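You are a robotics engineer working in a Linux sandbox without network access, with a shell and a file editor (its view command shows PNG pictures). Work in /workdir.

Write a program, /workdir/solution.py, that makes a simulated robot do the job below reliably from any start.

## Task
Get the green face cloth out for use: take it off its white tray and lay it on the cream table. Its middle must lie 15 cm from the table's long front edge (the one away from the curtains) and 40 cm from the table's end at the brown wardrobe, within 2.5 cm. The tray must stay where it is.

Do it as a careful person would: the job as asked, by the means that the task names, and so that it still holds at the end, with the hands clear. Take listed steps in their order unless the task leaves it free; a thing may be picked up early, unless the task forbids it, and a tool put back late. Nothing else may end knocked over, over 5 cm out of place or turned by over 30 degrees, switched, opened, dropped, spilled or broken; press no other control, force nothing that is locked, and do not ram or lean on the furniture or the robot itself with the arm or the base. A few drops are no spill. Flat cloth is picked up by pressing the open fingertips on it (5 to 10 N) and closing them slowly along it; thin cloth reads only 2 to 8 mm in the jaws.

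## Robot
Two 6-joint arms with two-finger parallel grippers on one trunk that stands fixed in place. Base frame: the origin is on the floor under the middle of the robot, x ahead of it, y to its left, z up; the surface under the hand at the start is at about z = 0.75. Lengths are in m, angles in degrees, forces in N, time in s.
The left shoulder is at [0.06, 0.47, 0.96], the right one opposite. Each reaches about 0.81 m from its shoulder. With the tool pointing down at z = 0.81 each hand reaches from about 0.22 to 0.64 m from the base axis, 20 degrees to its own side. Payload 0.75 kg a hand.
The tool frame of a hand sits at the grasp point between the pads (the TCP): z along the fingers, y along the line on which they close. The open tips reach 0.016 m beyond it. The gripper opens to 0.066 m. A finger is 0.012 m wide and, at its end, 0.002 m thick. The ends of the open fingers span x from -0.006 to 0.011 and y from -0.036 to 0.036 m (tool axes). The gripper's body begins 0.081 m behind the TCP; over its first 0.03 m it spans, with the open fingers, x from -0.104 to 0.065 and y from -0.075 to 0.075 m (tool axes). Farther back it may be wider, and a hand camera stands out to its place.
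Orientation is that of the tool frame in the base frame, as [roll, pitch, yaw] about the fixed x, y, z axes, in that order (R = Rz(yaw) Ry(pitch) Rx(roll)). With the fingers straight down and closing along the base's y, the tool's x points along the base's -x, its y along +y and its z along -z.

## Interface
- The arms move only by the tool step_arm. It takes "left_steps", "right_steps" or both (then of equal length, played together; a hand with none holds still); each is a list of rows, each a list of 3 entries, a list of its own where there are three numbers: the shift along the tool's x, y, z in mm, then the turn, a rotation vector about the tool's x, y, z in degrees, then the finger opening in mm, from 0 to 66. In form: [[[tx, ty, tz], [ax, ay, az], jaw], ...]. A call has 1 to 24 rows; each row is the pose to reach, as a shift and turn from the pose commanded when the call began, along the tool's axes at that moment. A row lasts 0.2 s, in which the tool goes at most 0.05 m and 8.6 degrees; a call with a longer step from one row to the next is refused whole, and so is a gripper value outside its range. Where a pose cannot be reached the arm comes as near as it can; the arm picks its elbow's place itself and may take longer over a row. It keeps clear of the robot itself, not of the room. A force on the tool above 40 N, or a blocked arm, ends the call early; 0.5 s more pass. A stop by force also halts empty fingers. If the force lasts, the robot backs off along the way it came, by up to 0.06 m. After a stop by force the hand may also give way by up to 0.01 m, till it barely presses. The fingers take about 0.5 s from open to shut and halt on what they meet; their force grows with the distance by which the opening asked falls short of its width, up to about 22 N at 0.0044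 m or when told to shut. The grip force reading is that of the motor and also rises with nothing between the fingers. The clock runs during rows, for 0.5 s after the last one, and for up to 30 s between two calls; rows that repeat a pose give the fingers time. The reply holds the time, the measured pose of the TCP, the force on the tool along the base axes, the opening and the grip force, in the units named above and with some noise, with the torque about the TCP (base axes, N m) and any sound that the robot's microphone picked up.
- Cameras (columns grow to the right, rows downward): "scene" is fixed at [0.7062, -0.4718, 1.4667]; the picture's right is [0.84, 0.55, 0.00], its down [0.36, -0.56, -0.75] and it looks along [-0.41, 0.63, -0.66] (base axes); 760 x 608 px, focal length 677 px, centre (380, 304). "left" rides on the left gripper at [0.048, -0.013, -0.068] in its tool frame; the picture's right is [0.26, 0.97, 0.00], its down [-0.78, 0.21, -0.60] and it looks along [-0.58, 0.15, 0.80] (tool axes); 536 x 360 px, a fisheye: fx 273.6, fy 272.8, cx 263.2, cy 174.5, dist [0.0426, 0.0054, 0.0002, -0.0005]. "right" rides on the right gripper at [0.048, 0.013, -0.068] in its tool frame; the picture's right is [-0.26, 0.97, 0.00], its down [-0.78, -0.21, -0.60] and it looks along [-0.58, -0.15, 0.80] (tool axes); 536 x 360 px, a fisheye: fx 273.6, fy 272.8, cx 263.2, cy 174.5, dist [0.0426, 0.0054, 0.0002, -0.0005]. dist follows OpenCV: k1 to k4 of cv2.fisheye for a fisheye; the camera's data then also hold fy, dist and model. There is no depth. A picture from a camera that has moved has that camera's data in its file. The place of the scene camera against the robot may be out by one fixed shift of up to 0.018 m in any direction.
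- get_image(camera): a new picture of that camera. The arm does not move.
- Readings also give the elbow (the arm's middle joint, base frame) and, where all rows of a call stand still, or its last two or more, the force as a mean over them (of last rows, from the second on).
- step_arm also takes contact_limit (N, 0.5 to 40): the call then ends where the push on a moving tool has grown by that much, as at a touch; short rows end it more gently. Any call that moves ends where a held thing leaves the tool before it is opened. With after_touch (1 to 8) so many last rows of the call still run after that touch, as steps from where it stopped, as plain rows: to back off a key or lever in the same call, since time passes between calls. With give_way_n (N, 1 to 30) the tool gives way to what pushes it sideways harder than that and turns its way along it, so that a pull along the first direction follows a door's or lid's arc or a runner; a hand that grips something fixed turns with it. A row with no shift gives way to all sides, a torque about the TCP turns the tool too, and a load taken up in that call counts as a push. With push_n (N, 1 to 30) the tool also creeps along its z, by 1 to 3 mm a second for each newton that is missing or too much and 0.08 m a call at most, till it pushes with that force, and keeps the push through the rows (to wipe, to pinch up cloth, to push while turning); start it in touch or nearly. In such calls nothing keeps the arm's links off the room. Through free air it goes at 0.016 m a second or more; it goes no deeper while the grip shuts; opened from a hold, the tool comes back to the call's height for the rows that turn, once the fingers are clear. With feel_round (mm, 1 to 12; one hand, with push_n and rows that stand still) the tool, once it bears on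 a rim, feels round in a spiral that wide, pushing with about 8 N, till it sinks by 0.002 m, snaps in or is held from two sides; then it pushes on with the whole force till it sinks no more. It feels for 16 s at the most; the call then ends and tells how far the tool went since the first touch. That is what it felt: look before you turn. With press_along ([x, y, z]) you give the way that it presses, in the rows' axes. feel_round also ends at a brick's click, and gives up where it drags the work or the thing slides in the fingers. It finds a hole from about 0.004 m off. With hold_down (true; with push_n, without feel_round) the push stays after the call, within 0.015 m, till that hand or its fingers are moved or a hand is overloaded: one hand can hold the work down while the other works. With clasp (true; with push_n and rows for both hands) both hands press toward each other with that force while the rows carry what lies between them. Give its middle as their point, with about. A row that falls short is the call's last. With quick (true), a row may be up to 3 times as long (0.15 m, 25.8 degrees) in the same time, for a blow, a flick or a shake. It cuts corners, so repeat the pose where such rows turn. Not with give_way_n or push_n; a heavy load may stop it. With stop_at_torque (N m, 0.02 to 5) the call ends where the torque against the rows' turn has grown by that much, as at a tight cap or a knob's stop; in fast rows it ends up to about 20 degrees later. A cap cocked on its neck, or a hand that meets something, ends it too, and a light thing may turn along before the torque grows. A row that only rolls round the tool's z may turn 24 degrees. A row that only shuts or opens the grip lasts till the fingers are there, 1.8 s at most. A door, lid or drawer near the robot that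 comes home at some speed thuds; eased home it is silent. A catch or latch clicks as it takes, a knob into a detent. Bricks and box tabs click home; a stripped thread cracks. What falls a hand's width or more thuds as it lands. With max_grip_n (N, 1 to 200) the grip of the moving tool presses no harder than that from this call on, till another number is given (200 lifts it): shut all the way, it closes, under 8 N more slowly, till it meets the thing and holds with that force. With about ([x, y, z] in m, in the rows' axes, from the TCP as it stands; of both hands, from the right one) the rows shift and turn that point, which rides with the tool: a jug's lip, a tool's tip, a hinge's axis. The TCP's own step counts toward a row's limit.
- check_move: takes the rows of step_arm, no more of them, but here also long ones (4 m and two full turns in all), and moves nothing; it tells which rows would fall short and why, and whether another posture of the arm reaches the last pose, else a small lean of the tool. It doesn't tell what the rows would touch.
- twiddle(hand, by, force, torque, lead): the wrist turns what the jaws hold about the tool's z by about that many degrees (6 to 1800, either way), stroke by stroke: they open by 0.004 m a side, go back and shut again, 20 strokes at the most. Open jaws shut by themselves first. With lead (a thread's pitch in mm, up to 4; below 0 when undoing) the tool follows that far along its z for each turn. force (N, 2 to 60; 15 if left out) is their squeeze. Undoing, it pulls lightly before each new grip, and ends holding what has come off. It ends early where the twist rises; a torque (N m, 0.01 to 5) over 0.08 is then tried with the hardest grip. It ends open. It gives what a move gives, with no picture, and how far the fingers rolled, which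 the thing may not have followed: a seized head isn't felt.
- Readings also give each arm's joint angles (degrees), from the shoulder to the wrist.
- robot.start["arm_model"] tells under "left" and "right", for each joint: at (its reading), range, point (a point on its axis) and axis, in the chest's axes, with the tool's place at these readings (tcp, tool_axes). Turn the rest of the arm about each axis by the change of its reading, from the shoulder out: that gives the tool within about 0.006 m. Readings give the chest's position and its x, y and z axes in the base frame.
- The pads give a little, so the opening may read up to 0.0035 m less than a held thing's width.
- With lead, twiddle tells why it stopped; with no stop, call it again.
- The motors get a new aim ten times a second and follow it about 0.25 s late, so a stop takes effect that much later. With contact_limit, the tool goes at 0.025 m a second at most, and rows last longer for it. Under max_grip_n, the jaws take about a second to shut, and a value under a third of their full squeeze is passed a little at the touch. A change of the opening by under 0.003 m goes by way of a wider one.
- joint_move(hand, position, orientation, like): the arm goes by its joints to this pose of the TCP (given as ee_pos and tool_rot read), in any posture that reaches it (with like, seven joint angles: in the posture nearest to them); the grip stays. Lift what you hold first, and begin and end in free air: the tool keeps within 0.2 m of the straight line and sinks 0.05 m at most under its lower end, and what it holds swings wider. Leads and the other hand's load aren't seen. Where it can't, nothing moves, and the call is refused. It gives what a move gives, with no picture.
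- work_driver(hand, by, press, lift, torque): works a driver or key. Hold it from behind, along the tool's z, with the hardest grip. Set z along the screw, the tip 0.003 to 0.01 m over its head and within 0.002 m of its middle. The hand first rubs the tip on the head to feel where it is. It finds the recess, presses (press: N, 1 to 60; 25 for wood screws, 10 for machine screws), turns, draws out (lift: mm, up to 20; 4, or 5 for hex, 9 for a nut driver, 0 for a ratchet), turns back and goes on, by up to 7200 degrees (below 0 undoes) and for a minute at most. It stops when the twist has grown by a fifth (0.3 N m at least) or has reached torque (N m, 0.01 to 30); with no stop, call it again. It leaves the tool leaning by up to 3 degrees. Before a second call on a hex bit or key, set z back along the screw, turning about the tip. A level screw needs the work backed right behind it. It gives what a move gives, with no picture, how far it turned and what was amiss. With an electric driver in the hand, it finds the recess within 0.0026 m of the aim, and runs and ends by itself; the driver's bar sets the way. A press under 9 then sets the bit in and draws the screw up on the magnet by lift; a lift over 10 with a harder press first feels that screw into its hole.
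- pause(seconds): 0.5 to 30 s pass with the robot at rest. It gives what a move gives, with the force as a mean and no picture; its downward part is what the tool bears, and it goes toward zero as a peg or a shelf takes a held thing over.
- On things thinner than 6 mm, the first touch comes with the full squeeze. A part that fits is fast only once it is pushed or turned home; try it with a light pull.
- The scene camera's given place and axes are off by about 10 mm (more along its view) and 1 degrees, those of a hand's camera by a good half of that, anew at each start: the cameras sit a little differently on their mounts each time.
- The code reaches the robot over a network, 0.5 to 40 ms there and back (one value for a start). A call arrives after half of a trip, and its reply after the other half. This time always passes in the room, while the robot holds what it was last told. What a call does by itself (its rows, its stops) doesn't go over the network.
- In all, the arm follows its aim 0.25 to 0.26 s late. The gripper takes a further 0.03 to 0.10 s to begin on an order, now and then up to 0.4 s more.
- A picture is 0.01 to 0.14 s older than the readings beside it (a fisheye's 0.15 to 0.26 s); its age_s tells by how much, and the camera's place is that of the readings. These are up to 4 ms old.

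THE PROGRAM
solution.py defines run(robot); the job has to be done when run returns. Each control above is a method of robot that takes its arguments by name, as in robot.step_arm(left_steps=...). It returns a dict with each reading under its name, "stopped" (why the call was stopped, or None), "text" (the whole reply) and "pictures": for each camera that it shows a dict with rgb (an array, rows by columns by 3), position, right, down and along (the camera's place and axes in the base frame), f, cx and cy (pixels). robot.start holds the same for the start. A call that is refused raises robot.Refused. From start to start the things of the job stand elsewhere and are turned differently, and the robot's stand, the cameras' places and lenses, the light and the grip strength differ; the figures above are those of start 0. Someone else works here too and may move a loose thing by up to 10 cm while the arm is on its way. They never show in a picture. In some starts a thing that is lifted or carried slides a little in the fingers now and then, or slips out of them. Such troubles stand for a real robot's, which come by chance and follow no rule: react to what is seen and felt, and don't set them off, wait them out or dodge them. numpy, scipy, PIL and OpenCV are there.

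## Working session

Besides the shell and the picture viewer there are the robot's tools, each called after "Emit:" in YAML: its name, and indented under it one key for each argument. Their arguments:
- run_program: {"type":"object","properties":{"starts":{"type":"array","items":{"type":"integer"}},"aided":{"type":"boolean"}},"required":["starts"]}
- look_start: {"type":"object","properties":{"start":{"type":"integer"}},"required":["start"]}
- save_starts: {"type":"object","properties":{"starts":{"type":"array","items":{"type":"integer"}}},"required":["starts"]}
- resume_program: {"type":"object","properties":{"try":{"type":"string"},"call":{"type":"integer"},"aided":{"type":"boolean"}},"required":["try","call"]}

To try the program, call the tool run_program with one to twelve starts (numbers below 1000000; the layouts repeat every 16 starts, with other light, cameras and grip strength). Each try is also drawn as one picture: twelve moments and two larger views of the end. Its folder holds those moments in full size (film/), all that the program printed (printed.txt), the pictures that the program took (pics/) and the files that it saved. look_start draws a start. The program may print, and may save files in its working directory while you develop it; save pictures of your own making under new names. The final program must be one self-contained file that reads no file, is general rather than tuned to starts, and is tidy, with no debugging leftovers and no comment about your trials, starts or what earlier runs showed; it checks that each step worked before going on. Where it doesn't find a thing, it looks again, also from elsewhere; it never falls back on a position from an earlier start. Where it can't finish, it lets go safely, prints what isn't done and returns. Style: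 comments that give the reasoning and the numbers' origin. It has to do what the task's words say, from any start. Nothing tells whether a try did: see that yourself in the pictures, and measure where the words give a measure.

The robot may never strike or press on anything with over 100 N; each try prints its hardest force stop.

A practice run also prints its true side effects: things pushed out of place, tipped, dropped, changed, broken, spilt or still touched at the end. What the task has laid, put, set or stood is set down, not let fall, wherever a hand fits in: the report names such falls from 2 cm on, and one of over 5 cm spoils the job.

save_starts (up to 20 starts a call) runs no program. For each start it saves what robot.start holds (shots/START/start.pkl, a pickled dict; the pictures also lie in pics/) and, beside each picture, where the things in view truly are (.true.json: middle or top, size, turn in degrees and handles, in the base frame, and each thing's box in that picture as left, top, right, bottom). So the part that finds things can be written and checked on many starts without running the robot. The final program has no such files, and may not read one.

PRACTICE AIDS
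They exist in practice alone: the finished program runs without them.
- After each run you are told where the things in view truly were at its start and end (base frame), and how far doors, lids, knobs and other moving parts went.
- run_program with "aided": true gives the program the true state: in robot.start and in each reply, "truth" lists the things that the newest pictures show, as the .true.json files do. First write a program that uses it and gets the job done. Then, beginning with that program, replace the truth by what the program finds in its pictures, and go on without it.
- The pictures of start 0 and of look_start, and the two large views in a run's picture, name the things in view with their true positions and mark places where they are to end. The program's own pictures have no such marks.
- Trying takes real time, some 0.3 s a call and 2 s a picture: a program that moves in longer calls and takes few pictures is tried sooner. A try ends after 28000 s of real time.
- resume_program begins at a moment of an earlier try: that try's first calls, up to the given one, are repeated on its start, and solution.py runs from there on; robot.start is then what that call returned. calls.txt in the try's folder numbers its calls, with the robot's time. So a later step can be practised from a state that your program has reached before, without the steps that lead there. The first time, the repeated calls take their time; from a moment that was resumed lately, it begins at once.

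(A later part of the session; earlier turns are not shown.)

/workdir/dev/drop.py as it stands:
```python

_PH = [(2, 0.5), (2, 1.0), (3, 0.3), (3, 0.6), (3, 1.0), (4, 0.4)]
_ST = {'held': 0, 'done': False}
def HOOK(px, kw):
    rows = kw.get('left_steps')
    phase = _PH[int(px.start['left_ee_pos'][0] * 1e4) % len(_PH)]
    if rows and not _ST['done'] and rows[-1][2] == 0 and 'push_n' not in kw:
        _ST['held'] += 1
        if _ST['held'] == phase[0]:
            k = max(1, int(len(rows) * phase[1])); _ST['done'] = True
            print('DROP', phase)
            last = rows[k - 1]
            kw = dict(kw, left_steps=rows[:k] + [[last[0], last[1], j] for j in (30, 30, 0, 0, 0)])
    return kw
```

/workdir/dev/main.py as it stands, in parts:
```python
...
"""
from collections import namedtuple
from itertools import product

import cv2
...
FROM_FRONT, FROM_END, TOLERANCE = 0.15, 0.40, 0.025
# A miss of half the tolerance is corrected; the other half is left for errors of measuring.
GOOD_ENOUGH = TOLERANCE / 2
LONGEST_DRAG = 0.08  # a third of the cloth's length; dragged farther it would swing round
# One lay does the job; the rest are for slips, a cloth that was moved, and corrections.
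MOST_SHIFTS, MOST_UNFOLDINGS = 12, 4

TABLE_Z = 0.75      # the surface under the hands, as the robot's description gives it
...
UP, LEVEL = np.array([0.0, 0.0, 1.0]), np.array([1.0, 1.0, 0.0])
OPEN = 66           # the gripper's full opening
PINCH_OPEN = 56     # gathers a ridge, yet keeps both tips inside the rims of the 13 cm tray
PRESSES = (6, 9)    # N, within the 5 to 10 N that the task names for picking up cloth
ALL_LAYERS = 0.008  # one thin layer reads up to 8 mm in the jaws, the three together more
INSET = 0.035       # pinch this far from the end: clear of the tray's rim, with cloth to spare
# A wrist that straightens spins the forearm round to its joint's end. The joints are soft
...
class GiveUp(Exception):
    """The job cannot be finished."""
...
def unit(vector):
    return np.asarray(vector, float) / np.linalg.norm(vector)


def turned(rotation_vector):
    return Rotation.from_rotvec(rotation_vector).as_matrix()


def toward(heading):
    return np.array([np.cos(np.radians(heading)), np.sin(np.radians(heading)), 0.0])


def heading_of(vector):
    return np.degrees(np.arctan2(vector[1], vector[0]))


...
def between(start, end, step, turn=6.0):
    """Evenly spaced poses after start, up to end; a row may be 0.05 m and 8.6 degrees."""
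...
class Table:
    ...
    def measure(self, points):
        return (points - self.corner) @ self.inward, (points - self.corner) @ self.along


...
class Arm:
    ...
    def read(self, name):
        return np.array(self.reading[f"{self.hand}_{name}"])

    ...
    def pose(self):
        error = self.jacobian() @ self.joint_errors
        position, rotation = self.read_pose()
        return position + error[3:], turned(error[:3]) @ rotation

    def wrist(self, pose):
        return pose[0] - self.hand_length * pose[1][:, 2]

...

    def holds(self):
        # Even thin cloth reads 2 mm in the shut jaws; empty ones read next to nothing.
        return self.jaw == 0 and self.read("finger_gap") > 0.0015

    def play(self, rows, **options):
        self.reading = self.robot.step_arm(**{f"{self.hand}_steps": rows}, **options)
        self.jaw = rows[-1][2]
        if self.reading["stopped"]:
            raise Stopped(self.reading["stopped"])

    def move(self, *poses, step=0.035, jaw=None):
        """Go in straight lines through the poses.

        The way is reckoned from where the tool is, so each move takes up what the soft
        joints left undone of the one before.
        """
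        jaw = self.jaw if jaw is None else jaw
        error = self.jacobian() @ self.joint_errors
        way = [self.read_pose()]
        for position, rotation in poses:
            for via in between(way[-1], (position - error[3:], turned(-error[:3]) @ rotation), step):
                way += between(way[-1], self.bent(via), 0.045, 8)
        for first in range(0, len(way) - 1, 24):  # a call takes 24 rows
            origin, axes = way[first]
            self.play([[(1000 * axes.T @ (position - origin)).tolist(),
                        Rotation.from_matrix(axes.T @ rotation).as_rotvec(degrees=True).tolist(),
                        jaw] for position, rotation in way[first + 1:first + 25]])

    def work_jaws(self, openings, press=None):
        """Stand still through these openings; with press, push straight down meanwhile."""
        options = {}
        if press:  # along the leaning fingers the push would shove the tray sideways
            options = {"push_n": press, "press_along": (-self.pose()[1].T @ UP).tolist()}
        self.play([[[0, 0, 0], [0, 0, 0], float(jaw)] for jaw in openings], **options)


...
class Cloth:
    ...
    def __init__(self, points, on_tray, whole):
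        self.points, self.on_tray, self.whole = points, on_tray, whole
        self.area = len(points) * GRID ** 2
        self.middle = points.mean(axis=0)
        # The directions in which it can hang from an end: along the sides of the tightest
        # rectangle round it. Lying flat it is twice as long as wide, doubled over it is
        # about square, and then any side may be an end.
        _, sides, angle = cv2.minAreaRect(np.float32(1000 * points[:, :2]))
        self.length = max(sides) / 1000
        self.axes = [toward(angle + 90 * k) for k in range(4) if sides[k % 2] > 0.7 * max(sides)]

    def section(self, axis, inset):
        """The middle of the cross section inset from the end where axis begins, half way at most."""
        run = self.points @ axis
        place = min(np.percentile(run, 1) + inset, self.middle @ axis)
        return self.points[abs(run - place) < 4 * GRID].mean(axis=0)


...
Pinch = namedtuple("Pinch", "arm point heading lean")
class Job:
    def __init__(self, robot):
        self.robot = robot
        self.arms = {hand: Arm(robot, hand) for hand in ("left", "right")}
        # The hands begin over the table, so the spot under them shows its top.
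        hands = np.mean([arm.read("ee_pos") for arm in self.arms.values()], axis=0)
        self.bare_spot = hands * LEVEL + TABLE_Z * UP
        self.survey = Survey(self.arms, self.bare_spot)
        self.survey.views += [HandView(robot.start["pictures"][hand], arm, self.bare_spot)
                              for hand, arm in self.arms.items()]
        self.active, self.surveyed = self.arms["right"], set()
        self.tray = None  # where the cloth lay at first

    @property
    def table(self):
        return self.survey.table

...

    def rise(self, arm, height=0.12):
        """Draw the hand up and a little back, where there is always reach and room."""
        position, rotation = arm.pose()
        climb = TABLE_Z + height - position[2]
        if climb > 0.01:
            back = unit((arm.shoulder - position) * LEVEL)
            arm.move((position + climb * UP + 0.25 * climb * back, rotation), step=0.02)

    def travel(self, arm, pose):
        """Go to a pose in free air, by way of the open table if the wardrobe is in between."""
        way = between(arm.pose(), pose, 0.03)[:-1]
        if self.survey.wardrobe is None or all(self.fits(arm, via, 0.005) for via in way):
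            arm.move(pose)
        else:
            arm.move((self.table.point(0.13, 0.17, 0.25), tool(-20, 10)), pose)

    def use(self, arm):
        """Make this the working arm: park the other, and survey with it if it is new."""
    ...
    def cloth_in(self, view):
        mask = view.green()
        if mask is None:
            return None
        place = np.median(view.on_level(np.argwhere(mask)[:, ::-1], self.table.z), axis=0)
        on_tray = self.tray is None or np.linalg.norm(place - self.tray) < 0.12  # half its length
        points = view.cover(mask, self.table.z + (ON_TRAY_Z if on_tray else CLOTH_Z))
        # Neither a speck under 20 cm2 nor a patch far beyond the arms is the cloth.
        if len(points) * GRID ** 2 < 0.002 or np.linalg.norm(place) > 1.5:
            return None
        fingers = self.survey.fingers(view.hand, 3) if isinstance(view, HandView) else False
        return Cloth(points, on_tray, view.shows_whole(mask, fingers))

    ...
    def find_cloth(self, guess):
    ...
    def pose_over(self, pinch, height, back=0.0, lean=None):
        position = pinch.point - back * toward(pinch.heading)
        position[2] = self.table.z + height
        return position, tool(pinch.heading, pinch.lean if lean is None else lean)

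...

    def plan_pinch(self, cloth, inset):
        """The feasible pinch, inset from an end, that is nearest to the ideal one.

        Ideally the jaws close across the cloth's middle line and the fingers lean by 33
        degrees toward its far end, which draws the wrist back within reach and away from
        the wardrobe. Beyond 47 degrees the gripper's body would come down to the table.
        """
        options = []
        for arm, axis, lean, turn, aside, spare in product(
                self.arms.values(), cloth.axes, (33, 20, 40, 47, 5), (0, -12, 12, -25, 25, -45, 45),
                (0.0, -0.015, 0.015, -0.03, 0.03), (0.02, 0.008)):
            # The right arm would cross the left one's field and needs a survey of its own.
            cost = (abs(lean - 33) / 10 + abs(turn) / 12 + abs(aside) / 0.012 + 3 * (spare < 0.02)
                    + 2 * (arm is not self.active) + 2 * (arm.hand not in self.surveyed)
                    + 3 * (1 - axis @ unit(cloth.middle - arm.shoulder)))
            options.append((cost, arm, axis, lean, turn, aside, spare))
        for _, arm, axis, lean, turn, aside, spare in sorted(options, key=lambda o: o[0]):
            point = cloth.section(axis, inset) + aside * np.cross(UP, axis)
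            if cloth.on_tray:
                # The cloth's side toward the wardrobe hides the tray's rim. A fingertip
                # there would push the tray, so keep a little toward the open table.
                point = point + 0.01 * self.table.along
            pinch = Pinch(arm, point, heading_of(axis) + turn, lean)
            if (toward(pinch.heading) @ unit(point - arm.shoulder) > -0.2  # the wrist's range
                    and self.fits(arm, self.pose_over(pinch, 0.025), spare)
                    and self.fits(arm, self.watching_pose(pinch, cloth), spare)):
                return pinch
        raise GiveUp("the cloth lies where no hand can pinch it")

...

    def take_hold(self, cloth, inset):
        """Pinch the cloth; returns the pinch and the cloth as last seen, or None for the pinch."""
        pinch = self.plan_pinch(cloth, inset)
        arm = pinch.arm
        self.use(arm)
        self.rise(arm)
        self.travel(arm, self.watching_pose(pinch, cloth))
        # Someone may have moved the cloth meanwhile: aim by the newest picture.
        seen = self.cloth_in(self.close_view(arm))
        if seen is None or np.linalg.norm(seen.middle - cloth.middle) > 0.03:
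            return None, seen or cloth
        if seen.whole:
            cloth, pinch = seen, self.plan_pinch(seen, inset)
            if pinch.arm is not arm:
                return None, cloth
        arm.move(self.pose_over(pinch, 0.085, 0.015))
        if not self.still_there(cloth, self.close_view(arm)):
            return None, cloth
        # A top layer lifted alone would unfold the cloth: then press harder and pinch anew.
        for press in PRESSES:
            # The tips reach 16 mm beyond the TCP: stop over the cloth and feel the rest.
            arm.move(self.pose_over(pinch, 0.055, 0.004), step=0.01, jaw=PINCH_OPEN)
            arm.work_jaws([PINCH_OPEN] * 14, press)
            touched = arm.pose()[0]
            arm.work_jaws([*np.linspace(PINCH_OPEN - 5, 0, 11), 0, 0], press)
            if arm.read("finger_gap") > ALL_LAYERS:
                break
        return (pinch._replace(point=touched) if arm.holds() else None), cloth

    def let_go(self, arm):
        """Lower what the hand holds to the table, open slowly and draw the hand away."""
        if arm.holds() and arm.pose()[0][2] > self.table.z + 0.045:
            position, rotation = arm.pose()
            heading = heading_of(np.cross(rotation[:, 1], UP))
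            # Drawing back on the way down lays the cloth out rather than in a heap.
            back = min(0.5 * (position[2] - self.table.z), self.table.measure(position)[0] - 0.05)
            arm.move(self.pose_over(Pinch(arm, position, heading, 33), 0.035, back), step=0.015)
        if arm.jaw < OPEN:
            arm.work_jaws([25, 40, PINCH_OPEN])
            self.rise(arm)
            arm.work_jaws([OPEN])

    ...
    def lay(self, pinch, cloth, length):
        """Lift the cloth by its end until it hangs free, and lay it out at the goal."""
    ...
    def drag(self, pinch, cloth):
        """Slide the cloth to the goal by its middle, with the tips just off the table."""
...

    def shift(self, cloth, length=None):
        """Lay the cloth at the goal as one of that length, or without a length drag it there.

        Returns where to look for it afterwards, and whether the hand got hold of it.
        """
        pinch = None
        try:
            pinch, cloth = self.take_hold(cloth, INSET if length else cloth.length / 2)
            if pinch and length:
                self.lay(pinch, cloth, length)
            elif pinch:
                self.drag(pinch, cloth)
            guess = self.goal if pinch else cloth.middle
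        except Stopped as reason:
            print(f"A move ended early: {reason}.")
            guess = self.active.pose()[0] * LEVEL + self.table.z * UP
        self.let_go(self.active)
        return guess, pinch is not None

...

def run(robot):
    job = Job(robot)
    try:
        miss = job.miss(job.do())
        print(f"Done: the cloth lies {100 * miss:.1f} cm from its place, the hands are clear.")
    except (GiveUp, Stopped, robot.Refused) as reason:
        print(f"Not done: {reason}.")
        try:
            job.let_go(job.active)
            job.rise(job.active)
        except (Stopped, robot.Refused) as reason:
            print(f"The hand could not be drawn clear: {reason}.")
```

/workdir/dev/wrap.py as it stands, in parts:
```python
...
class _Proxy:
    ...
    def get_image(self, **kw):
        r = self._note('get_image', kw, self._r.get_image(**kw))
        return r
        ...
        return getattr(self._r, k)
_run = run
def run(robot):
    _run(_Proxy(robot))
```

View /workdir/pics/m.png

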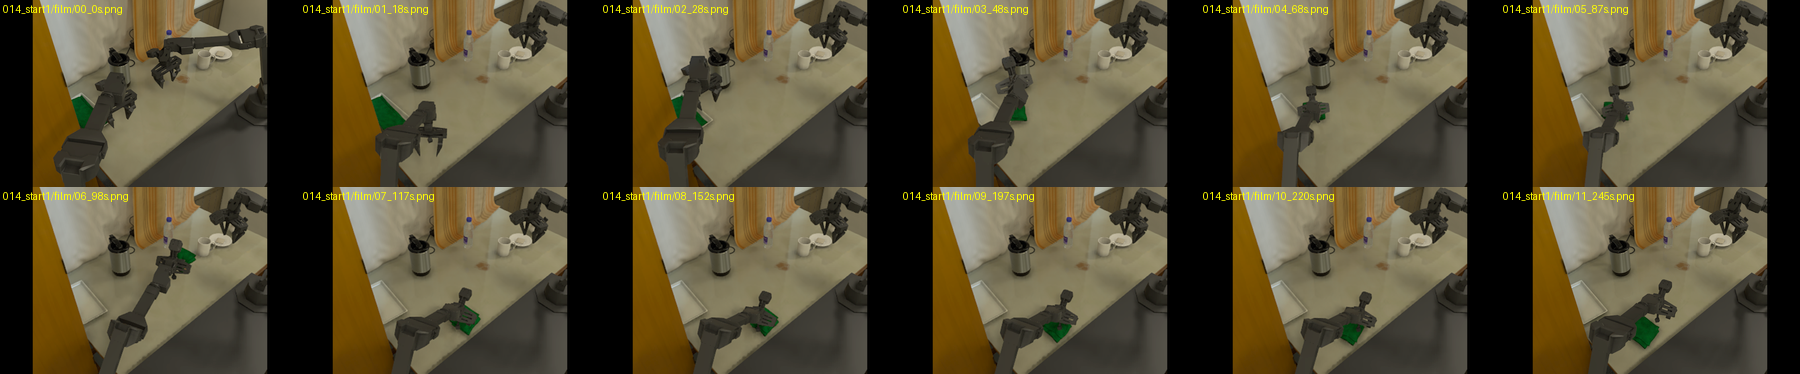

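```bash
cd /workdir/dev; cp main.py main_v3.py; python3 - <<'E'
s=open('main.py').read()
def rep(a,b,new):
    global s
    i=s.index(a); j=s.index(b,i); s=s[:i]+new+s[j:]
def sub(a,b):
    global s
    assert s.count(a)==1,(a,s.count(a)); s=s.replace(a,b)
rep("PINCH_OPEN = 56 ","INSET = 0.035","""# Pinches as (opening, press in N), within the 5 to 10 N that the task names for cloth.
# 56 mm keeps both tips inside the rims of the 13 cm tray. The second is tried when the first
# catches too little. The light one takes only the upper half of a cloth that is doubled over.
FIRM_PINCHES, LIGHT_PINCHES = [(56, 6), (56, 9)], [(46, 5), (56, 5)]
ALL_LAYERS = 0.008  # one thin layer reads up to 8 mm in the jaws, the three together more
""")
rep("        # The directions in which it can hang from an end","    def section(","""        self.axis = np.linalg.svd(points - self.middle, full_matrices=False)[2][0]
        self.length = np.ptp(points @ self.axis)

    def sides(self):
        \"\"\"The four directions along the sides of the tightest rectangle round it.\"\"\"
        angle = cv2.minAreaRect(np.float32(1000 * self.points[:, :2]))[2]
        return [toward(angle + 90 * k) for k in range(4)]

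""")
sub('''        self.tray = None  # where the cloth lay at first
''','''        self.flat = None        # the cloth as first seen, on its tray
        self.held_along = None  # the hand's heading when it last let go of the cloth
''')
sub('''        on_tray = self.tray is None or np.linalg.norm(place - self.tray) < 0.12  # half its length
''','''        on_tray = not self.flat or np.linalg.norm(place - self.flat.middle) < self.flat.length / 2
''')
sub('''    def plan_pinch(self, cloth, inset):
''','''    def spread(self, cloth):
        return cloth.area > 0.75 * self.flat.area  # doubled over it covers little more than half

    def ends(self, cloth):
        """Directions from an end of the cloth inward, each with the cost of choosing it."""
        if self.spread(cloth) or self.held_along is None:
            return [(cloth.axis, 0), (-cloth.axis, 0)]
        # Fallen from the hand, it doubles over with its free ends toward the hand.
        return [(side, 12 * (1 - side @ self.held_along)) for side in cloth.sides()]

    def plan_pinch(self, cloth, inset):
''')
rep("        options = []\n        for arm, axis, lean","        for _, arm, axis, lean, turn, aside, spare in sorted","""        options = []
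        for arm, (axis, cost), lean, turn, aside, spare in product(
                self.arms.values(), self.ends(cloth), (33, 20, 40, 47, 5),
                (0, -12, 12, -25, 25, -45, 45), (0.0, -0.015, 0.015, -0.03, 0.03), (0.02, 0.008)):
            # One step from the ideal costs about 1; changing arms means parking and surveying.
            cost += (abs(lean - 33) / 10 + abs(turn) / 12 + abs(aside) / 0.012 + 3 * (spare < 0.02)
                     + 2 * (arm is not self.active) + 2 * (arm.hand not in self.surveyed)
                     + 3 * (1 - axis @ unit(cloth.middle - arm.shoulder)))
            options.append((cost, arm, axis, lean, turn, aside, spare))
""")
sub('''            if (toward(pinch.heading) @ unit(point - arm.shoulder) > -0.2  # the wrist's range
''','''            # Turned by over 120 degrees from the arm, the wrist's roll would near its end.
            if (toward(pinch.heading) @ unit(point - arm.shoulder) > -0.5
''')
sub("def take_hold(self, cloth, inset):","def take_hold(self, cloth, inset, pinches):")
rep("        # A top layer lifted alone would","            if arm.read(\"finger_gap\") > ALL_LAYERS","""        for opening, press in pinches:  # a top layer lifted alone would undo the cloth's folds
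            if arm.jaw == 0:
                self.let_go(arm)
            # The tips reach 16 mm beyond the TCP: stop over the cloth and feel the rest.
            arm.move(self.pose_over(pinch, 0.055, 0.004), step=0.01, jaw=opening)
            arm.work_jaws([opening] * 14, press)
            touched = arm.pose()[0]
            arm.work_jaws([*range(opening - 5, 0, -5), 0, 0, 0], press)
""")
sub("arm.work_jaws([25, 40, PINCH_OPEN])","arm.work_jaws([25, 40, 56])  # by steps, so that the ridge unrolls and does not spring")
rep("    def shift(self, cloth, length=None):","def run(robot):",'''    def shift(self, cloth, unfold):
        """Bring the cloth to the goal; returns where to look for it, and whether it was held.

        Hanging from an end, a doubled cloth falls open. Without unfold it goes as it is.
        """
        nudge = self.spread(cloth) and self.miss(cloth) < LONGEST_DRAG
        pinch = None
        try:
            pinch, cloth = self.take_hold(cloth, cloth.length / 2 if nudge else INSET,
                                          LIGHT_PINCHES if unfold else FIRM_PINCHES)
            if pinch and nudge:
                self.drag(pinch, cloth)
            elif pinch:
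                whole = unfold or self.spread(cloth)
                self.lay(pinch, cloth, self.flat.length if whole
                         else np.ptp(cloth.points @ toward(pinch.heading)))
            guess = self.goal if pinch else cloth.middle
        except Stopped as reason:
            print(f"A move ended early: {reason}.")
            guess = self.active.pose()[0] * LEVEL + self.table.z * UP
        if pinch:
            self.held_along = toward(self.active.heading())
        self.let_go(self.active)
        return guess, pinch is not None

    def miss(self, cloth):
        return np.linalg.norm((cloth.middle - self.goal) * LEVEL)

    def do(self):
        """Survey, then shift and measure until the cloth lies right; returns it as last seen."""
        self.use(self.arms["left"])
        seen = [cloth for cloth in map(self.cloth_in, self.survey.views) if cloth]
        cloth = self.find_cloth(max(seen, key=lambda c: c.area).middle if seen else None)
        self.flat, unfoldings = cloth, 0
        for _ in range(MOST_SHIFTS):
            unfold = not self.spread(cloth) and unfoldings < MOST_UNFOLDINGS
            if self.miss(cloth) < GOOD_ENOUGH and not unfold:
                break
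            guess, held = self.shift(cloth, unfold)
            unfoldings += unfold and held
            cloth = self.find_cloth(guess)
            from_front, from_end = self.table.measure(cloth.middle)
            print(f"The cloth's middle is {100 * from_front:.1f} cm from the front edge and "
                  f"{100 * from_end:.1f} cm from the end; it covers {1e4 * cloth.area:.0f} cm2.")
        if self.miss(cloth) > TOLERANCE:
            raise GiveUp(f"the cloth lies {100 * self.miss(cloth):.1f} cm from its place")
        if not self.spread(cloth):
            raise GiveUp("the cloth lies at its place, but could not be spread flat")
        return cloth


''')
sub('''    def wrist(self, pose):
''','''    def heading(self):
        return heading_of(np.cross(self.pose()[1][:, 1], UP))

    def wrist(self, pose):
''')
sub('''        if arm.holds() and arm.pose()[0][2] > self.table.z + 0.045:
            position, rotation = arm.pose()
            heading = heading_of(np.cross(rotation[:, 1], UP))
''','''        position = arm.pose()[0]
        if arm.holds() and position[2] > self.table.z + 0.05:
''')
sub('''            arm.move(self.pose_over(Pinch(arm, position, heading, 33), 0.035, back), step=0.015)
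''','''            here = Pinch(arm, position, arm.heading(), 33)
            arm.move(self.pose_over(here, 0.04, back), step=0.015)
''')
open('main.py','w').write(s)
w=open('wrap.py').read()
w=w.replace("_run = run\n","""_pp = Job.plan_pinch
def _plan(self, cloth, inset):
    p = _pp(self, cloth, inset)
    self.robot.log.write(f"   PLAN {p.arm.hand} {np.round(p.point,3).tolist()} h={p.heading:.0f} lean={p.lean} axis={heading_of(cloth.axis):.0f} len={cloth.length:.3f} ward={self.survey.wardrobe:.3f} corner={np.round(self.table.corner,3).tolist()}\\n")
    return p
Job.plan_pinch = _plan
_run = run
""")
open('wrap.py','w').write(w)
E
grep -n "PINCH_OPEN\|PRESSES\|self.tray" main.py; sed 's/^MOST_SHIFTS, MOST_UNFOLDINGS = 12, 4/MOST_SHIFTS, MOST_UNFOLDINGS = 7, 3/' main.py | cat - wrap.py drop.py > ../solution.py; python3 -m pyflakes main.py 2>&1 | head
```

```text
python3.13: No module named pyflakes
```

Emit:
run_program:
  starts: [1,7,19,8,13]
  aided: true

```text
start 1: the program ran to its end; ended at 115 s after 83 calls; force stops 0; side effects: none; picture: runs/015_start1/film.png
truly, at the start (base frame, m): face cloth middle [0.674, 0.142, 0.764]; table front strip top [0.32, -0.416, 0.75], turned -90.0 degrees; kettle lid middle [0.741, -0.153, 0.925], turned -13.0 degrees; steel kettle middle [0.766, -0.158, 0.852], turned -13.0 degrees; kettle base middle [0.739, -0.152, 0.761], turned -13.0 degrees; right wardrobe door middle [0.444, 0.49, 1.231], turned to 0.0 degrees (shut 0.0, open 86.0); white tray middle [0.676, 0.129, 0.758], turned -88.0 degrees; kettle switch middle [0.83, -0.173, 0.943], turned to 0.0 degrees (shut 0.0, open 14.0)
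truly, at the end (base frame, m): face cloth middle [0.337, -0.15, 0.757]; table front strip top [0.32, -0.416, 0.75], turned -90.0 degrees
truly, parts that move: right wardrobe door turns from 0 (shut) to 86 (open) degrees: 0 at the start, 0 to 0 on the way, 0 at the end; kettle switch turns from 0 (shut) to 14 (open) degrees: 0 at the start, 0 to 0 on the way, 0 at the end
DROP (3, 0.3)
A move ended early: the jaws are empty.
The cloth's middle is 37.9 cm from the front edge and 24.5 cm from the end; it covers 165 cm2.
The cloth's middle is 13.6 cm from the front edge and 39.0 cm from the end; it covers 306 cm2.
The cloth's middle is 14.5 cm from the front edge and 40.1 cm from the end; it covers 307 cm2.
Done: the cloth lies 0.5 cm from its place, the hands are clear.

start 7: the program ran to its end; ended at 187 s after 111 calls; force stops 0; side effects: none; picture: runs/015_start7/film.png
truly, at the start (base frame, m): face cloth middle [0.674, 0.142, 0.764]; table front strip top [0.32, -0.416, 0.75], turned -90.0 degrees; kettle lid middle [0.741, -0.153, 0.925], turned -13.0 degrees; right wardrobe door middle [0.444, 0.49, 1.231], turned to 0.0 degrees (shut 0.0, open 86.0); steel kettle middle [0.766, -0.158, 0.852], turned -13.0 degrees
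truly, at the end (base frame, m): face cloth middle [0.342, -0.148, 0.758]; table front strip top [0.32, -0.416, 0.75], turned -90.0 degrees; right wardrobe door middle [0.444, 0.49, 1.231], turned to 0.0 degrees (shut 0.0, open 86.0)
truly, parts that move: right wardrobe door turns from 0 (shut) to 86 (open) degrees: 0 at the start, 0 to 0 on the way, 0 at the end; kettle switch turns from 0 (shut) to 14 (open) degrees: 0 at the start, 0 to 0 on the way, 0 at the end
DROP (3, 1.0)
A move ended early: the jaws are empty.
The cloth's middle is 20.1 cm from the front edge and 51.5 cm from the end; it covers 192 cm2.
A move ended early: stopped in row 6 (right hand): the held thing left the tool; the commanded pose is now the measured one.
The cloth's middle is 18.6 cm from the front edge and 49.8 cm from the end; it covers 161 cm2.
The cloth's middle is 13.2 cm from the front edge and 40.8 cm from the end; it covers 301 cm2.
The cloth's middle is 15.1 cm from the front edge and 39.8 cm from the end; it covers 297 cm2.
Done: the cloth lies 0.2 cm from its place, the hands are clear.

start 19: the program ran to its end; ended at 113 s after 76 calls; force stops 0; side effects: none; picture: runs/015_start19/film.png
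truly, at the start (base frame, m): face cloth middle [0.674, 0.142, 0.764]; table front strip top [0.32, -0.416, 0.75], turned -90.0 degrees; kettle lid middle [0.741, -0.153, 0.925], turned -13.0 degrees; white tray middle [0.676, 0.129, 0.758], turned -88.0 degrees; right wardrobe door middle [0.444, 0.49, 1.231], turned to 0.0 degrees (shut 0.0, open 86.0); steel kettle middle [0.766, -0.158, 0.852], turned -13.0 degrees; kettle base middle [0.739, -0.152, 0.761], turned -13.0 degrees
truly, at the end (base frame, m): face cloth middle [0.337, -0.16, 0.757]; table front strip top [0.32, -0.416, 0.75], turned -90.0 degrees; right wardrobe door middle [0.444, 0.49, 1.231], turned to 0.0 degrees (shut 0.0, open 86.0)
truly, parts that move: right wardrobe door turns from 0 (shut) to 86 (open) degrees: 0 at the start, 0 to 0 on the way, 0 at the end; kettle switch turns from 0 (shut) to 14 (open) degrees: 0 at the start, 0 to 0 on the way, 0 at the end
DROP (3, 1.0)
A move ended early: the jaws are empty.
The cloth's middle is 21.2 cm from the front edge and 51.1 cm from the end; it covers 189 cm2.
The cloth's middle is 14.5 cm from the front edge and 40.3 cm from the end; it covers 293 cm2.
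Done: the cloth lies 0.6 cm from its place, the hands are clear.

start 8: the program ran to its end; ended at 151 s after 102 calls; force stops 0; side effects: none; picture: runs/015_start8/film.png
truly, at the start (base frame, m): face cloth middle [0.674, 0.142, 0.764]; table front strip top [0.32, -0.416, 0.75], turned -90.0 degrees; white tray middle [0.676, 0.129, 0.758], turned -88.0 degrees; water bottle middle [0.598, -0.439, 0.854], turned 162.0 degrees; kettle lid middle [0.741, -0.153, 0.925], turned -13.0 degrees; steel kettle middle [0.766, -0.158, 0.852], turned -13.0 degrees; kettle base middle [0.739, -0.152, 0.761], turned -13.0 degrees
truly, at the end (base frame, m): face cloth middle [0.333, -0.141, 0.757]; table front strip top [0.32, -0.416, 0.75], turned -90.0 degrees; bottle cap middle [0.598, -0.439, 0.955], turned 162.0 degrees; water bottle middle [0.598, -0.439, 0.854], turned 162.0 degrees
truly, parts that move: right wardrobe door turns from 0 (shut) to 86 (open) degrees: 0 at the start, 0 to 0 on the way, 0 at the end; kettle switch turns from 0 (shut) to 14 (open) degrees: 0 at the start, 0 to 0 on the way, 0 at the end
DROP (2, 1.0)
A move ended early: the jaws are empty.
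The cloth's middle is 42.3 cm from the front edge and 12.1 cm from the end; it covers 176 cm2.
The cloth's middle is 12.0 cm from the front edge and 36.1 cm from the end; it covers 194 cm2.
The cloth's middle is 14.3 cm from the front edge and 37.7 cm from the end; it covers 320 cm2.
The cloth's middle is 14.6 cm from the front edge and 39.9 cm from the end; it covers 319 cm2.
Done: the cloth lies 0.5 cm from its place, the hands are clear.

start 13: the program ran to its end; ended at 118 s after 82 calls; force stops 0; side effects: none; picture: runs/015_start13/film.png
truly, at the start (base frame, m): face cloth middle [0.674, 0.142, 0.764]; table front strip top [0.32, -0.416, 0.75], turned -90.0 degrees; white tray middle [0.676, 0.129, 0.758], turned -88.0 degrees; kettle lid middle [0.741, -0.153, 0.925], turned -13.0 degrees; steel kettle middle [0.766, -0.158, 0.852], turned -13.0 degrees; kettle base middle [0.739, -0.152, 0.761], turned -13.0 degrees; right wardrobe door middle [0.444, 0.49, 1.231], turned to 0.0 degrees (shut 0.0, open 86.0)
truly, at the end (base frame, m): face cloth middle [0.339, -0.148, 0.757]; table front strip top [0.32, -0.416, 0.75], turned -90.0 degrees
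truly, parts that move: right wardrobe door turns from 0 (shut) to 86 (open) degrees: 0 at the start, 0 to 0 on the way, 0 at the end; kettle switch turns from 0 (shut) to 14 (open) degrees: 0 at the start, 0 to 0 on the way, 0 at the end
DROP (3, 0.3)
A move ended early: the jaws are empty.
The cloth's middle is 37.3 cm from the front edge and 24.8 cm from the end; it covers 178 cm2.
The cloth's middle is 14.1 cm from the front edge and 38.8 cm from the end; it covers 299 cm2.
The cloth's middle is 14.9 cm from the front edge and 40.0 cm from the end; it covers 299 cm2.
Done: the cloth lies 0.1 cm from its place, the hands are clear.
```

```bash
cd /workdir; for s in 1 7 19 8 13; do echo == $s; grep -E "PLAN|reach" runs/015_start$s/log.txt | cut -c1-150 | head -$([ $s = 7 ] && echo 9 || echo 2); done
```

```text
== 1
   PLAN left [0.574, 0.135, 0.767] h=-0 lean=33 axis=-0 len=0.279 ward=0.245 corner=[0.187, 0.249, 0.749]
   PLAN left [0.573, 0.137, 0.767] h=0 lean=33 axis=0 len=0.288 ward=0.245 corner=[0.187, 0.249, 0.749]
== 7
   PLAN left [0.58, 0.136, 0.769] h=-0 lean=40 axis=-0 len=0.270 ward=0.234 corner=[0.193, 0.248, 0.751]
   PLAN left [0.582, 0.135, 0.769] h=0 lean=40 axis=0 len=0.282 ward=0.234 corner=[0.193, 0.248, 0.751]
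   PLAN right [0.373, -0.225, 0.76] h=-75 lean=33 axis=129 len=0.209 ward=0.234 corner=[0.192, 0.25, 0.751]
   PLAN right [0.382, -0.218, 0.76] h=-78 lean=33 axis=126 len=0.208 ward=0.233 corner=[0.192, 0.25, 0.751]
   PLAN right [0.362, -0.224, 0.76] h=-73 lean=33 axis=-8 len=0.182 ward=0.233 corner=[0.192, 0.25, 0.751]
   PLAN right [0.364, -0.224, 0.76] h=-73 lean=33 axis=117 len=0.210 ward=0.233 corner=[0.192, 0.25, 0.751]
   PLAN right [0.323, -0.159, 0.76] h=78 lean=20 axis=-102 len=0.269 ward=0.233 corner=[0.192, 0.25, 0.751]
   PLAN right [0.322, -0.159, 0.76] h=78 lean=20 axis=-102 len=0.276 ward=0.233 corner=[0.192, 0.25, 0.751]
== 19
   PLAN left [0.579, 0.137, 0.766] h=1 lean=33 axis=1 len=0.274 ward=0.246 corner=[0.192, 0.244, 0.748]
   PLAN right [0.384, -0.224, 0.756] h=-66 lean=33 axis=128 len=0.184 ward=0.246 corner=[0.19, 0.246, 0.747]
== 8
   PLAN left [0.577, 0.132, 0.77] h=-1 lean=33 axis=-1 len=0.279 ward=0.240 corner=[0.189, 0.251, 0.752]
   PLAN left [0.573, 0.135, 0.77] h=-0 lean=33 axis=-0 len=0.291 ward=0.240 corner=[0.189, 0.251, 0.752]
== 13
   PLAN left [0.58, 0.136, 0.768] h=0 lean=33 axis=0 len=0.273 ward=0.245 corner=[0.191, 0.248, 0.75]
   PLAN left [0.576, 0.137, 0.768] h=0 lean=33 axis=0 len=0.289 ward=0.245 corner=[0.191, 0.248, 0.75]
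```

View /workdir/runs/015_start7/film.png

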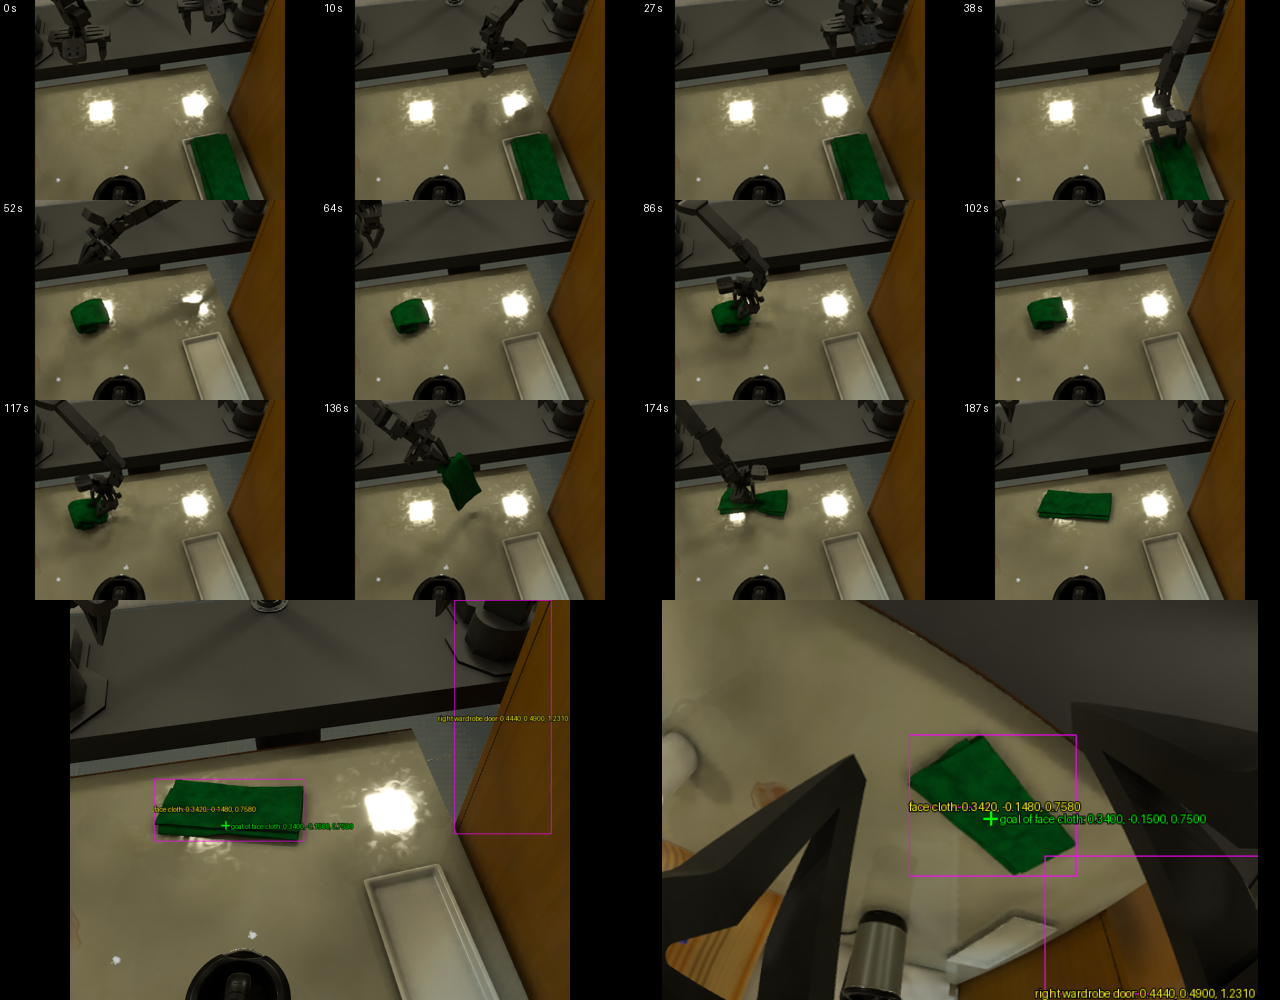

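```bash
cd /workdir/dev; python3 - <<'E'
s=open('main.py').read()
def rep(a,b,new):
    global s
    i=s.index(a); j=s.index(b,i); s=s[:i]+new+s[j:]
def sub(a,b):
    global s
    assert s.count(a)==1,(a,s.count(a)); s=s.replace(a,b)
sub('''# A miss of half the tolerance is corrected; the other half is left for errors of measuring.
GOOD_ENOUGH = TOLERANCE / 2
''','''# A larger miss is corrected; the rest of the tolerance is left for errors of measuring.
GOOD_ENOUGH = 0.01
''')
rep("    def holds(self):","    def play(","""    def holds(self):
        # Even thin cloth reads 2 mm. Empty jaws are shut, or were halted and do not squeeze.
        return self.read("finger_gap") > 0.0015 and self.read("grip_force") > 5

""")
sub("from collections import namedtuple\n","from collections import namedtuple\nfrom contextlib import suppress\n")
sub("""            arm.move(self.pose_over(here, 0.04, back), step=0.015)
""","""            with suppress(Stopped):  # it slipped out, or rests on something: open all the same
                arm.move(self.pose_over(here, 0.04, back), step=0.015)
""")
sub("""            for via in between(way[-1], (position - error[3:], turned(-error[:3]) @ rotation), step):
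""","""            as_read = position - error[3:], turned(-error[:3]) @ rotation
            for via in between(way[-1], as_read, step):
""")
open('main.py','w').write(s)
E
awk 'length>100{print FILENAME":"FNR": "length}' main.py
cat > moved.py <<'E'

_fc = Job.find_cloth
_S2 = {'n': 0}
def _find(self, guess):
    c = _fc(self, guess); _S2['n'] += 1
    if _S2['n'] == 1:
        d = np.array([[-0.06, -0.07, 0], [0.0, -0.1, 0], [-0.035, 0, 0]][int(self.robot.start['left_ee_pos'][0] * 1e4) % 3])
        print('FAKE', d); c.points = c.points + d; c.middle = c.middle + d
    return c
Job.find_cloth = _find
ALL_LAYERS = 0.02
_do = Job.do
def _do2(self):
    c = _do(self)
    for cam in ('scene', 'left', 'right'):
        print([(t['centre'], t.get('yaw_deg', t.get('turn'))) for t in self.robot.get_image(camera=cam)['truth'] if 'tray' in t['name']])
    return c
Job.do = _do2
E
cat main.py wrap.py moved.py > ../solution.py
```

```text
main.py:421: 101
```

Emit:
run_program:
  starts: [10,12,13]
  aided: true

```text
start 10: the program ran to its end; ended at 128 s after 87 calls; force stops 0; side effects: none; picture: runs/016_start10/film.png
truly, at the start (base frame, m): face cloth middle [0.674, 0.193, 0.764]; table front strip top [0.32, -0.366, 0.75], turned -90.0 degrees; kettle lid middle [0.741, -0.103, 0.925], turned -13.0 degrees; white tray middle [0.676, 0.179, 0.758], turned -87.0 degrees; steel kettle middle [0.766, -0.108, 0.852], turned -13.0 degrees
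truly, at the end (base frame, m): face cloth middle [0.339, -0.096, 0.757]; table front strip top [0.32, -0.366, 0.75], turned -90.0 degrees; mug middle [0.515, -0.6, 0.797], turned -125.0 degrees
truly, parts that move: right wardrobe door turns from 0 (shut) to 86 (open) degrees: 0 at the start, 0 to 0 on the way, 0 at the end; kettle switch turns from 0 (shut) to 14 (open) degrees: 0 at the start, 0 to 0 on the way, 0 at the end
FAKE [ 0.  -0.1  0. ]
The cloth's middle is 48.0 cm from the front edge and 10.5 cm from the end; it covers 312 cm2.
The cloth's middle is 14.3 cm from the front edge and 38.7 cm from the end; it covers 307 cm2.
The cloth's middle is 14.6 cm from the front edge and 39.4 cm from the end; it covers 307 cm2.
[]
[]
[]
Done: the cloth lies 0.7 cm from its place, the hands are clear.

start 12: the program ran to its end; ended at 565 s after 321 calls; force stops 0; side effects: none; picture: runs/016_start12/film.png
truly, at the start (base frame, m): face cloth middle [0.674, 0.142, 0.764]; table front strip top [0.32, -0.416, 0.75], turned -90.0 degrees; kettle lid middle [0.741, -0.153, 0.925], turned -13.0 degrees; white tray middle [0.676, 0.129, 0.758], turned -88.0 degrees; steel kettle middle [0.766, -0.158, 0.852], turned -13.0 degrees; right wardrobe door middle [0.444, 0.49, 1.231], turned to 0.0 degrees (shut 0.0, open 86.0); kettle base middle [0.739, -0.152, 0.761], turned -13.0 degrees; kettle switch middle [0.83, -0.173, 0.943], turned to 0.0 degrees (shut 0.0, open 14.0)
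truly, at the end (base frame, m): face cloth middle [0.341, -0.131, 0.758]; table front strip top [0.32, -0.416, 0.75], turned -90.0 degrees
truly, parts that move: right wardrobe door turns from 0 (shut) to 86 (open) degrees: 0 at the start, 0 to 0 on the way, 0 at the end; kettle switch turns from 0 (shut) to 14 (open) degrees: 0 at the start, 0 to 0 on the way, 0 at the end
FAKE [-0.06 -0.07  0.  ]
The cloth's middle is 48.1 cm from the front edge and 10.7 cm from the end; it covers 317 cm2.
The cloth's middle is 13.7 cm from the front edge and 37.8 cm from the end; it covers 297 cm2.
The cloth's middle is 14.2 cm from the front edge and 38.2 cm from the end; it covers 298 cm2.
The cloth's middle is 14.4 cm from the front edge and 38.6 cm from the end; it covers 301 cm2.
The cloth's middle is 14.5 cm from the front edge and 38.8 cm from the end; it covers 300 cm2.
The cloth's middle is 14.5 cm from the front edge and 38.7 cm from the end; it covers 303 cm2.
The cloth's middle is 14.6 cm from the front edge and 38.9 cm from the end; it covers 301 cm2.
The cloth's middle is 14.0 cm from the front edge and 38.6 cm from the end; it covers 301 cm2.
The cloth's middle is 13.9 cm from the front edge and 38.6 cm from the end; it covers 301 cm2.
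The cloth's middle is 14.3 cm from the front edge and 38.8 cm from the end; it covers 296 cm2.
The cloth's middle is 14.3 cm from the front edge and 38.3 cm from the end; it covers 295 cm2.
The cloth's middle is 14.8 cm from the front edge and 37.9 cm from the end; it covers 298 cm2.
[]
[]
[]
Done: the cloth lies 2.1 cm from its place, the hands are clear.

start 13: the program ran to its end; ended at 574 s after 320 calls; force stops 0; side effects: none; picture: runs/016_start13/film.png
truly, at the start (base frame, m): face cloth middle [0.674, 0.142, 0.764]; table front strip top [0.32, -0.416, 0.75], turned -90.0 degrees; white tray middle [0.676, 0.129, 0.758], turned -88.0 degrees; kettle lid middle [0.741, -0.153, 0.925], turned -13.0 degrees; steel kettle middle [0.766, -0.158, 0.852], turned -13.0 degrees; kettle base middle [0.739, -0.152, 0.761], turned -13.0 degrees; right wardrobe door middle [0.444, 0.49, 1.231], turned to 0.0 degrees (shut 0.0, open 86.0)
truly, at the end (base frame, m): face cloth middle [0.337, -0.129, 0.758]; table front strip top [0.32, -0.416, 0.75], turned -90.0 degrees
truly, parts that move: right wardrobe door turns from 0 (shut) to 86 (open) degrees: 0 at the start, 0 to 0 on the way, 0 at the end; kettle switch turns from 0 (shut) to 14 (open) degrees: 0 at the start, 0 to 0 on the way, 0 at the end
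FAKE [-0.035  0.     0.   ]
The cloth's middle is 48.1 cm from the front edge and 10.6 cm from the end; it covers 307 cm2.
The cloth's middle is 14.3 cm from the front edge and 38.4 cm from the end; it covers 293 cm2.
The cloth's middle is 14.1 cm from the front edge and 38.5 cm from the end; it covers 301 cm2.
The cloth's middle is 14.2 cm from the front edge and 38.4 cm from the end; it covers 300 cm2.
The cloth's middle is 14.0 cm from the front edge and 38.4 cm from the end; it covers 299 cm2.
The cloth's middle is 13.9 cm from the front edge and 38.5 cm from the end; it covers 299 cm2.
The cloth's middle is 14.1 cm from the front edge and 38.5 cm from the end; it covers 300 cm2.
The cloth's middle is 14.2 cm from the front edge and 37.9 cm from the end; it covers 299 cm2.
The cloth's middle is 14.4 cm from the front edge and 38.4 cm from the end; it covers 298 cm2.
The cloth's middle is 14.4 cm from the front edge and 38.4 cm from the end; it covers 299 cm2.
The cloth's middle is 14.6 cm from the front edge and 37.4 cm from the end; it covers 299 cm2.
The cloth's middle is 14.6 cm from the front edge and 37.8 cm from the end; it covers 296 cm2.
[]
[]
[]
Done: the cloth lies 2.2 cm from its place, the hands are clear.
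```

```bash
cd /workdir; grep -v "PLAN\|image" runs/016_start13/log.txt | awk '$1>=43 && $1<=54 || $1>=96 && $1<=116' | sed -E 's/ grip=[^ ]+//; s/ j=\[[^]]*\] stop=None//; s/ left//' | cut -c1-120
```

```text
43 t=57.5 n=1 jaw=66.0  pos=[0.557, 0.15, 0.831] gap=0.0656 cloth=[[0.665, 0.146, 0.764]]
44 t=58.8 n=4 jaw=56  pos=[0.575, 0.136, 0.831] gap=0.0561 cloth=[[0.665, 0.146, 0.764]]
45 t=62.1 n=14 jaw=56.0 P pos=[0.577, 0.134, 0.782] gap=0.0561 cloth=[[0.666, 0.146, 0.763]]
46 t=65.9 n=14 jaw=0.0 P pos=[0.583, 0.13, 0.78] gap=0.0132 cloth=[[0.667, 0.142, 0.763]]
47 t=67.6 n=6 jaw=0.0  pos=[0.568, 0.14, 0.813] gap=0.0125 cloth=[[0.646, 0.145, 0.775]]
48 t=70.2 n=10 jaw=0.0  pos=[0.578, 0.135, 1.006] gap=0.0125 cloth=[[0.614, 0.14, 0.929]]
49 t=73.7 n=14 jaw=0.0  pos=[0.362, -0.215, 1.007] gap=0.0112 cloth=[[0.386, -0.244, 0.933]]
50 t=77.5 n=16 jaw=0.0  pos=[0.318, -0.127, 0.813] gap=0.0111 cloth=[[0.359, -0.179, 0.777]]
51 t=79.2 n=6 jaw=0.0  pos=[0.289, -0.064, 0.782] gap=0.0112 cloth=[[0.333, -0.134, 0.76]]
52 t=80.8 n=3 jaw=56.0  pos=[0.288, -0.063, 0.782] gap=0.056 cloth=[[0.334, -0.131, 0.758]]
53 t=82.3 n=5 jaw=56.0  pos=[0.282, -0.044, 0.869] gap=0.056 cloth=[[0.334, -0.131, 0.758]]
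54 t=83.3 n=1 jaw=66.0  pos=[0.282, -0.043, 0.869] gap=0.0661 cloth=[[0.334, -0.131, 0.758]]
96 t=159.9 n=4 jaw=56  pos=[0.329, -0.136, 0.828] gap=0.0565 cloth=[[0.327, -0.126, 0.758]]
97 t=163.2 n=14 jaw=56.0 P pos=[0.331, -0.137, 0.778] gap=0.0565 cloth=[[0.327, -0.126, 0.757]]
98 t=167.2 n=14 jaw=0.0 P pos=[0.335, -0.146, 0.775] gap=0.0138 cloth=[[0.331, -0.134, 0.76]]
99 t=168.5 n=4 jaw=0.0  pos=[0.329, -0.13, 0.776] gap=0.0134 cloth=[[0.325, -0.119, 0.76]]
100 t=169.5 n=2 jaw=0.0  pos=[0.33, -0.132, 0.778] gap=0.0133 cloth=[[0.325, -0.12, 0.761]]
101 t=171.0 n=5 jaw=0.0  pos=[0.341, -0.155, 0.811] gap=0.0133 cloth=[[0.336, -0.144, 0.777]]
102 t=172.8 n=6 jaw=0.0  pos=[0.34, -0.153, 0.783] gap=0.0132 cloth=[[0.336, -0.142, 0.762]]
103 t=181.0 n=3 jaw=56.0  pos=[0.34, -0.153, 0.782] gap=0.0564 cloth=[[0.334, -0.141, 0.758]]
104 t=182.6 n=5 jaw=56.0  pos=[0.333, -0.131, 0.838] gap=0.0564 cloth=[[0.333, -0.134, 0.758]]
105 t=183.7 n=1 jaw=66.0  pos=[0.332, -0.129, 0.837] gap=0.0661 cloth=[[0.333, -0.134, 0.758]]
106 t=184.7 n=2 jaw=66.0  pos=[0.329, -0.124, 0.869] gap=0.0661 cloth=[[0.333, -0.134, 0.758]]
107 t=186.8 n=8 jaw=66.0  pos=[0.236, 0.078, 1.022] gap=0.0661 cloth=[[0.333, -0.134, 0.758]]
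108 t=187.6 n=1 jaw=66.0  pos=[0.234, 0.079, 1.022] gap=0.0661 cloth=[[0.333, -0.134, 0.758]]
110 t=190.6 n=5 jaw=66.0  pos=[0.294, 0.043, 0.911] gap=0.0661 cloth=[[0.333, -0.134, 0.758]]
111 t=191.3 n=1 jaw=66.0  pos=[0.294, 0.042, 0.91] gap=0.0661 cloth=[[0.333, -0.134, 0.758]]
113 t=193.6 n=6 jaw=66.0  pos=[0.332, -0.113, 0.827] gap=0.0661 cloth=[[0.333, -0.134, 0.758]]
114 t=194.3 n=1 jaw=66.0  pos=[0.332, -0.114, 0.826] gap=0.0661 cloth=[[0.333, -0.134, 0.758]]
116 t=195.6 n=3 jaw=56  pos=[0.332, -0.134, 0.804] gap=0.0559 cloth=[[0.333, -0.134, 0.758]]
```

```bash
cd /workdir/dev; python3 - <<'E'
s=open('main.py').read()
def rep(a,b,new):
    global s
    i=s.index(a); j=s.index(b,i); s=s[:i]+new+s[j:]
def sub(a,b):
    global s
    assert s.count(a)==1,(a,s.count(a)); s=s.replace(a,b)
rep("    def rise(self, arm","    def travel(",'''    def rise(self, arm, height=0.12):
        """Lift the hand to that height over the table.

        The joints' friction swallows the first centimetres, so it goes straight up at first,
        lest the tips wipe the cloth along; then a little back, where there is always reach.
        """
        position, rotation = arm.pose()
        climb = TABLE_Z + height - position[2]
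        if climb > 0.01:
            straight = min(climb, 0.09)
            back = 0.25 * (climb - straight) * unit((arm.shoulder - position) * LEVEL)
            arm.move((position + straight * UP, rotation), (position + climb * UP + back, rotation),
                     step=0.02)

''')
rep("        for opening, press in pinches:","    def let_go(","""        opening, press = pinches[self.harder]
        # The tips reach 16 mm beyond the TCP: stop over the cloth and feel the rest.
        arm.move(self.pose_over(pinch, 0.055, 0.004), step=0.01, jaw=opening)
        arm.work_jaws([opening] * 14, press)
        pinch = pinch._replace(point=arm.pose()[0])
        arm.work_jaws([*range(opening - 5, 0, -5), 0, 0, 0], press)  # slowly: 5 mm a row
        if arm.read("finger_gap") < ALL_LAYERS and not self.harder:
            self.harder = True  # a top layer lifted alone would undo the cloth's folds
            return None, cloth
        return (pinch if arm.holds() else None), cloth

""")
sub('''        self.held_along = None  # the hand's heading when it last let go of the cloth
''','''        self.held_along = None  # the hand's heading when it last let go of the cloth
        self.harder = False     # whether a pinch has caught too little
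''')
sub('''        """The middle of the cross section inset from the end where axis begins, half way at most."""''',
'''        """The middle of the cross section inset (half way at most) from where axis begins."""''')
open('main.py','w').write(s)
m=open('moved.py').read()
m=m[m.index('ALL_LAYERS'):m.index('_do =')]+"GOOD_ENOUGH = 0.004\nMOST_SHIFTS = 4\n"
open('hard.py','w').write('\n'+m)
E
awk 'length>100{print FILENAME":"FNR": "length}' main.py; cat hard.py; cat main.py wrap.py hard.py > ../solution.py
```

```text
ALL_LAYERS = 0.02
GOOD_ENOUGH = 0.004
MOST_SHIFTS = 4
```

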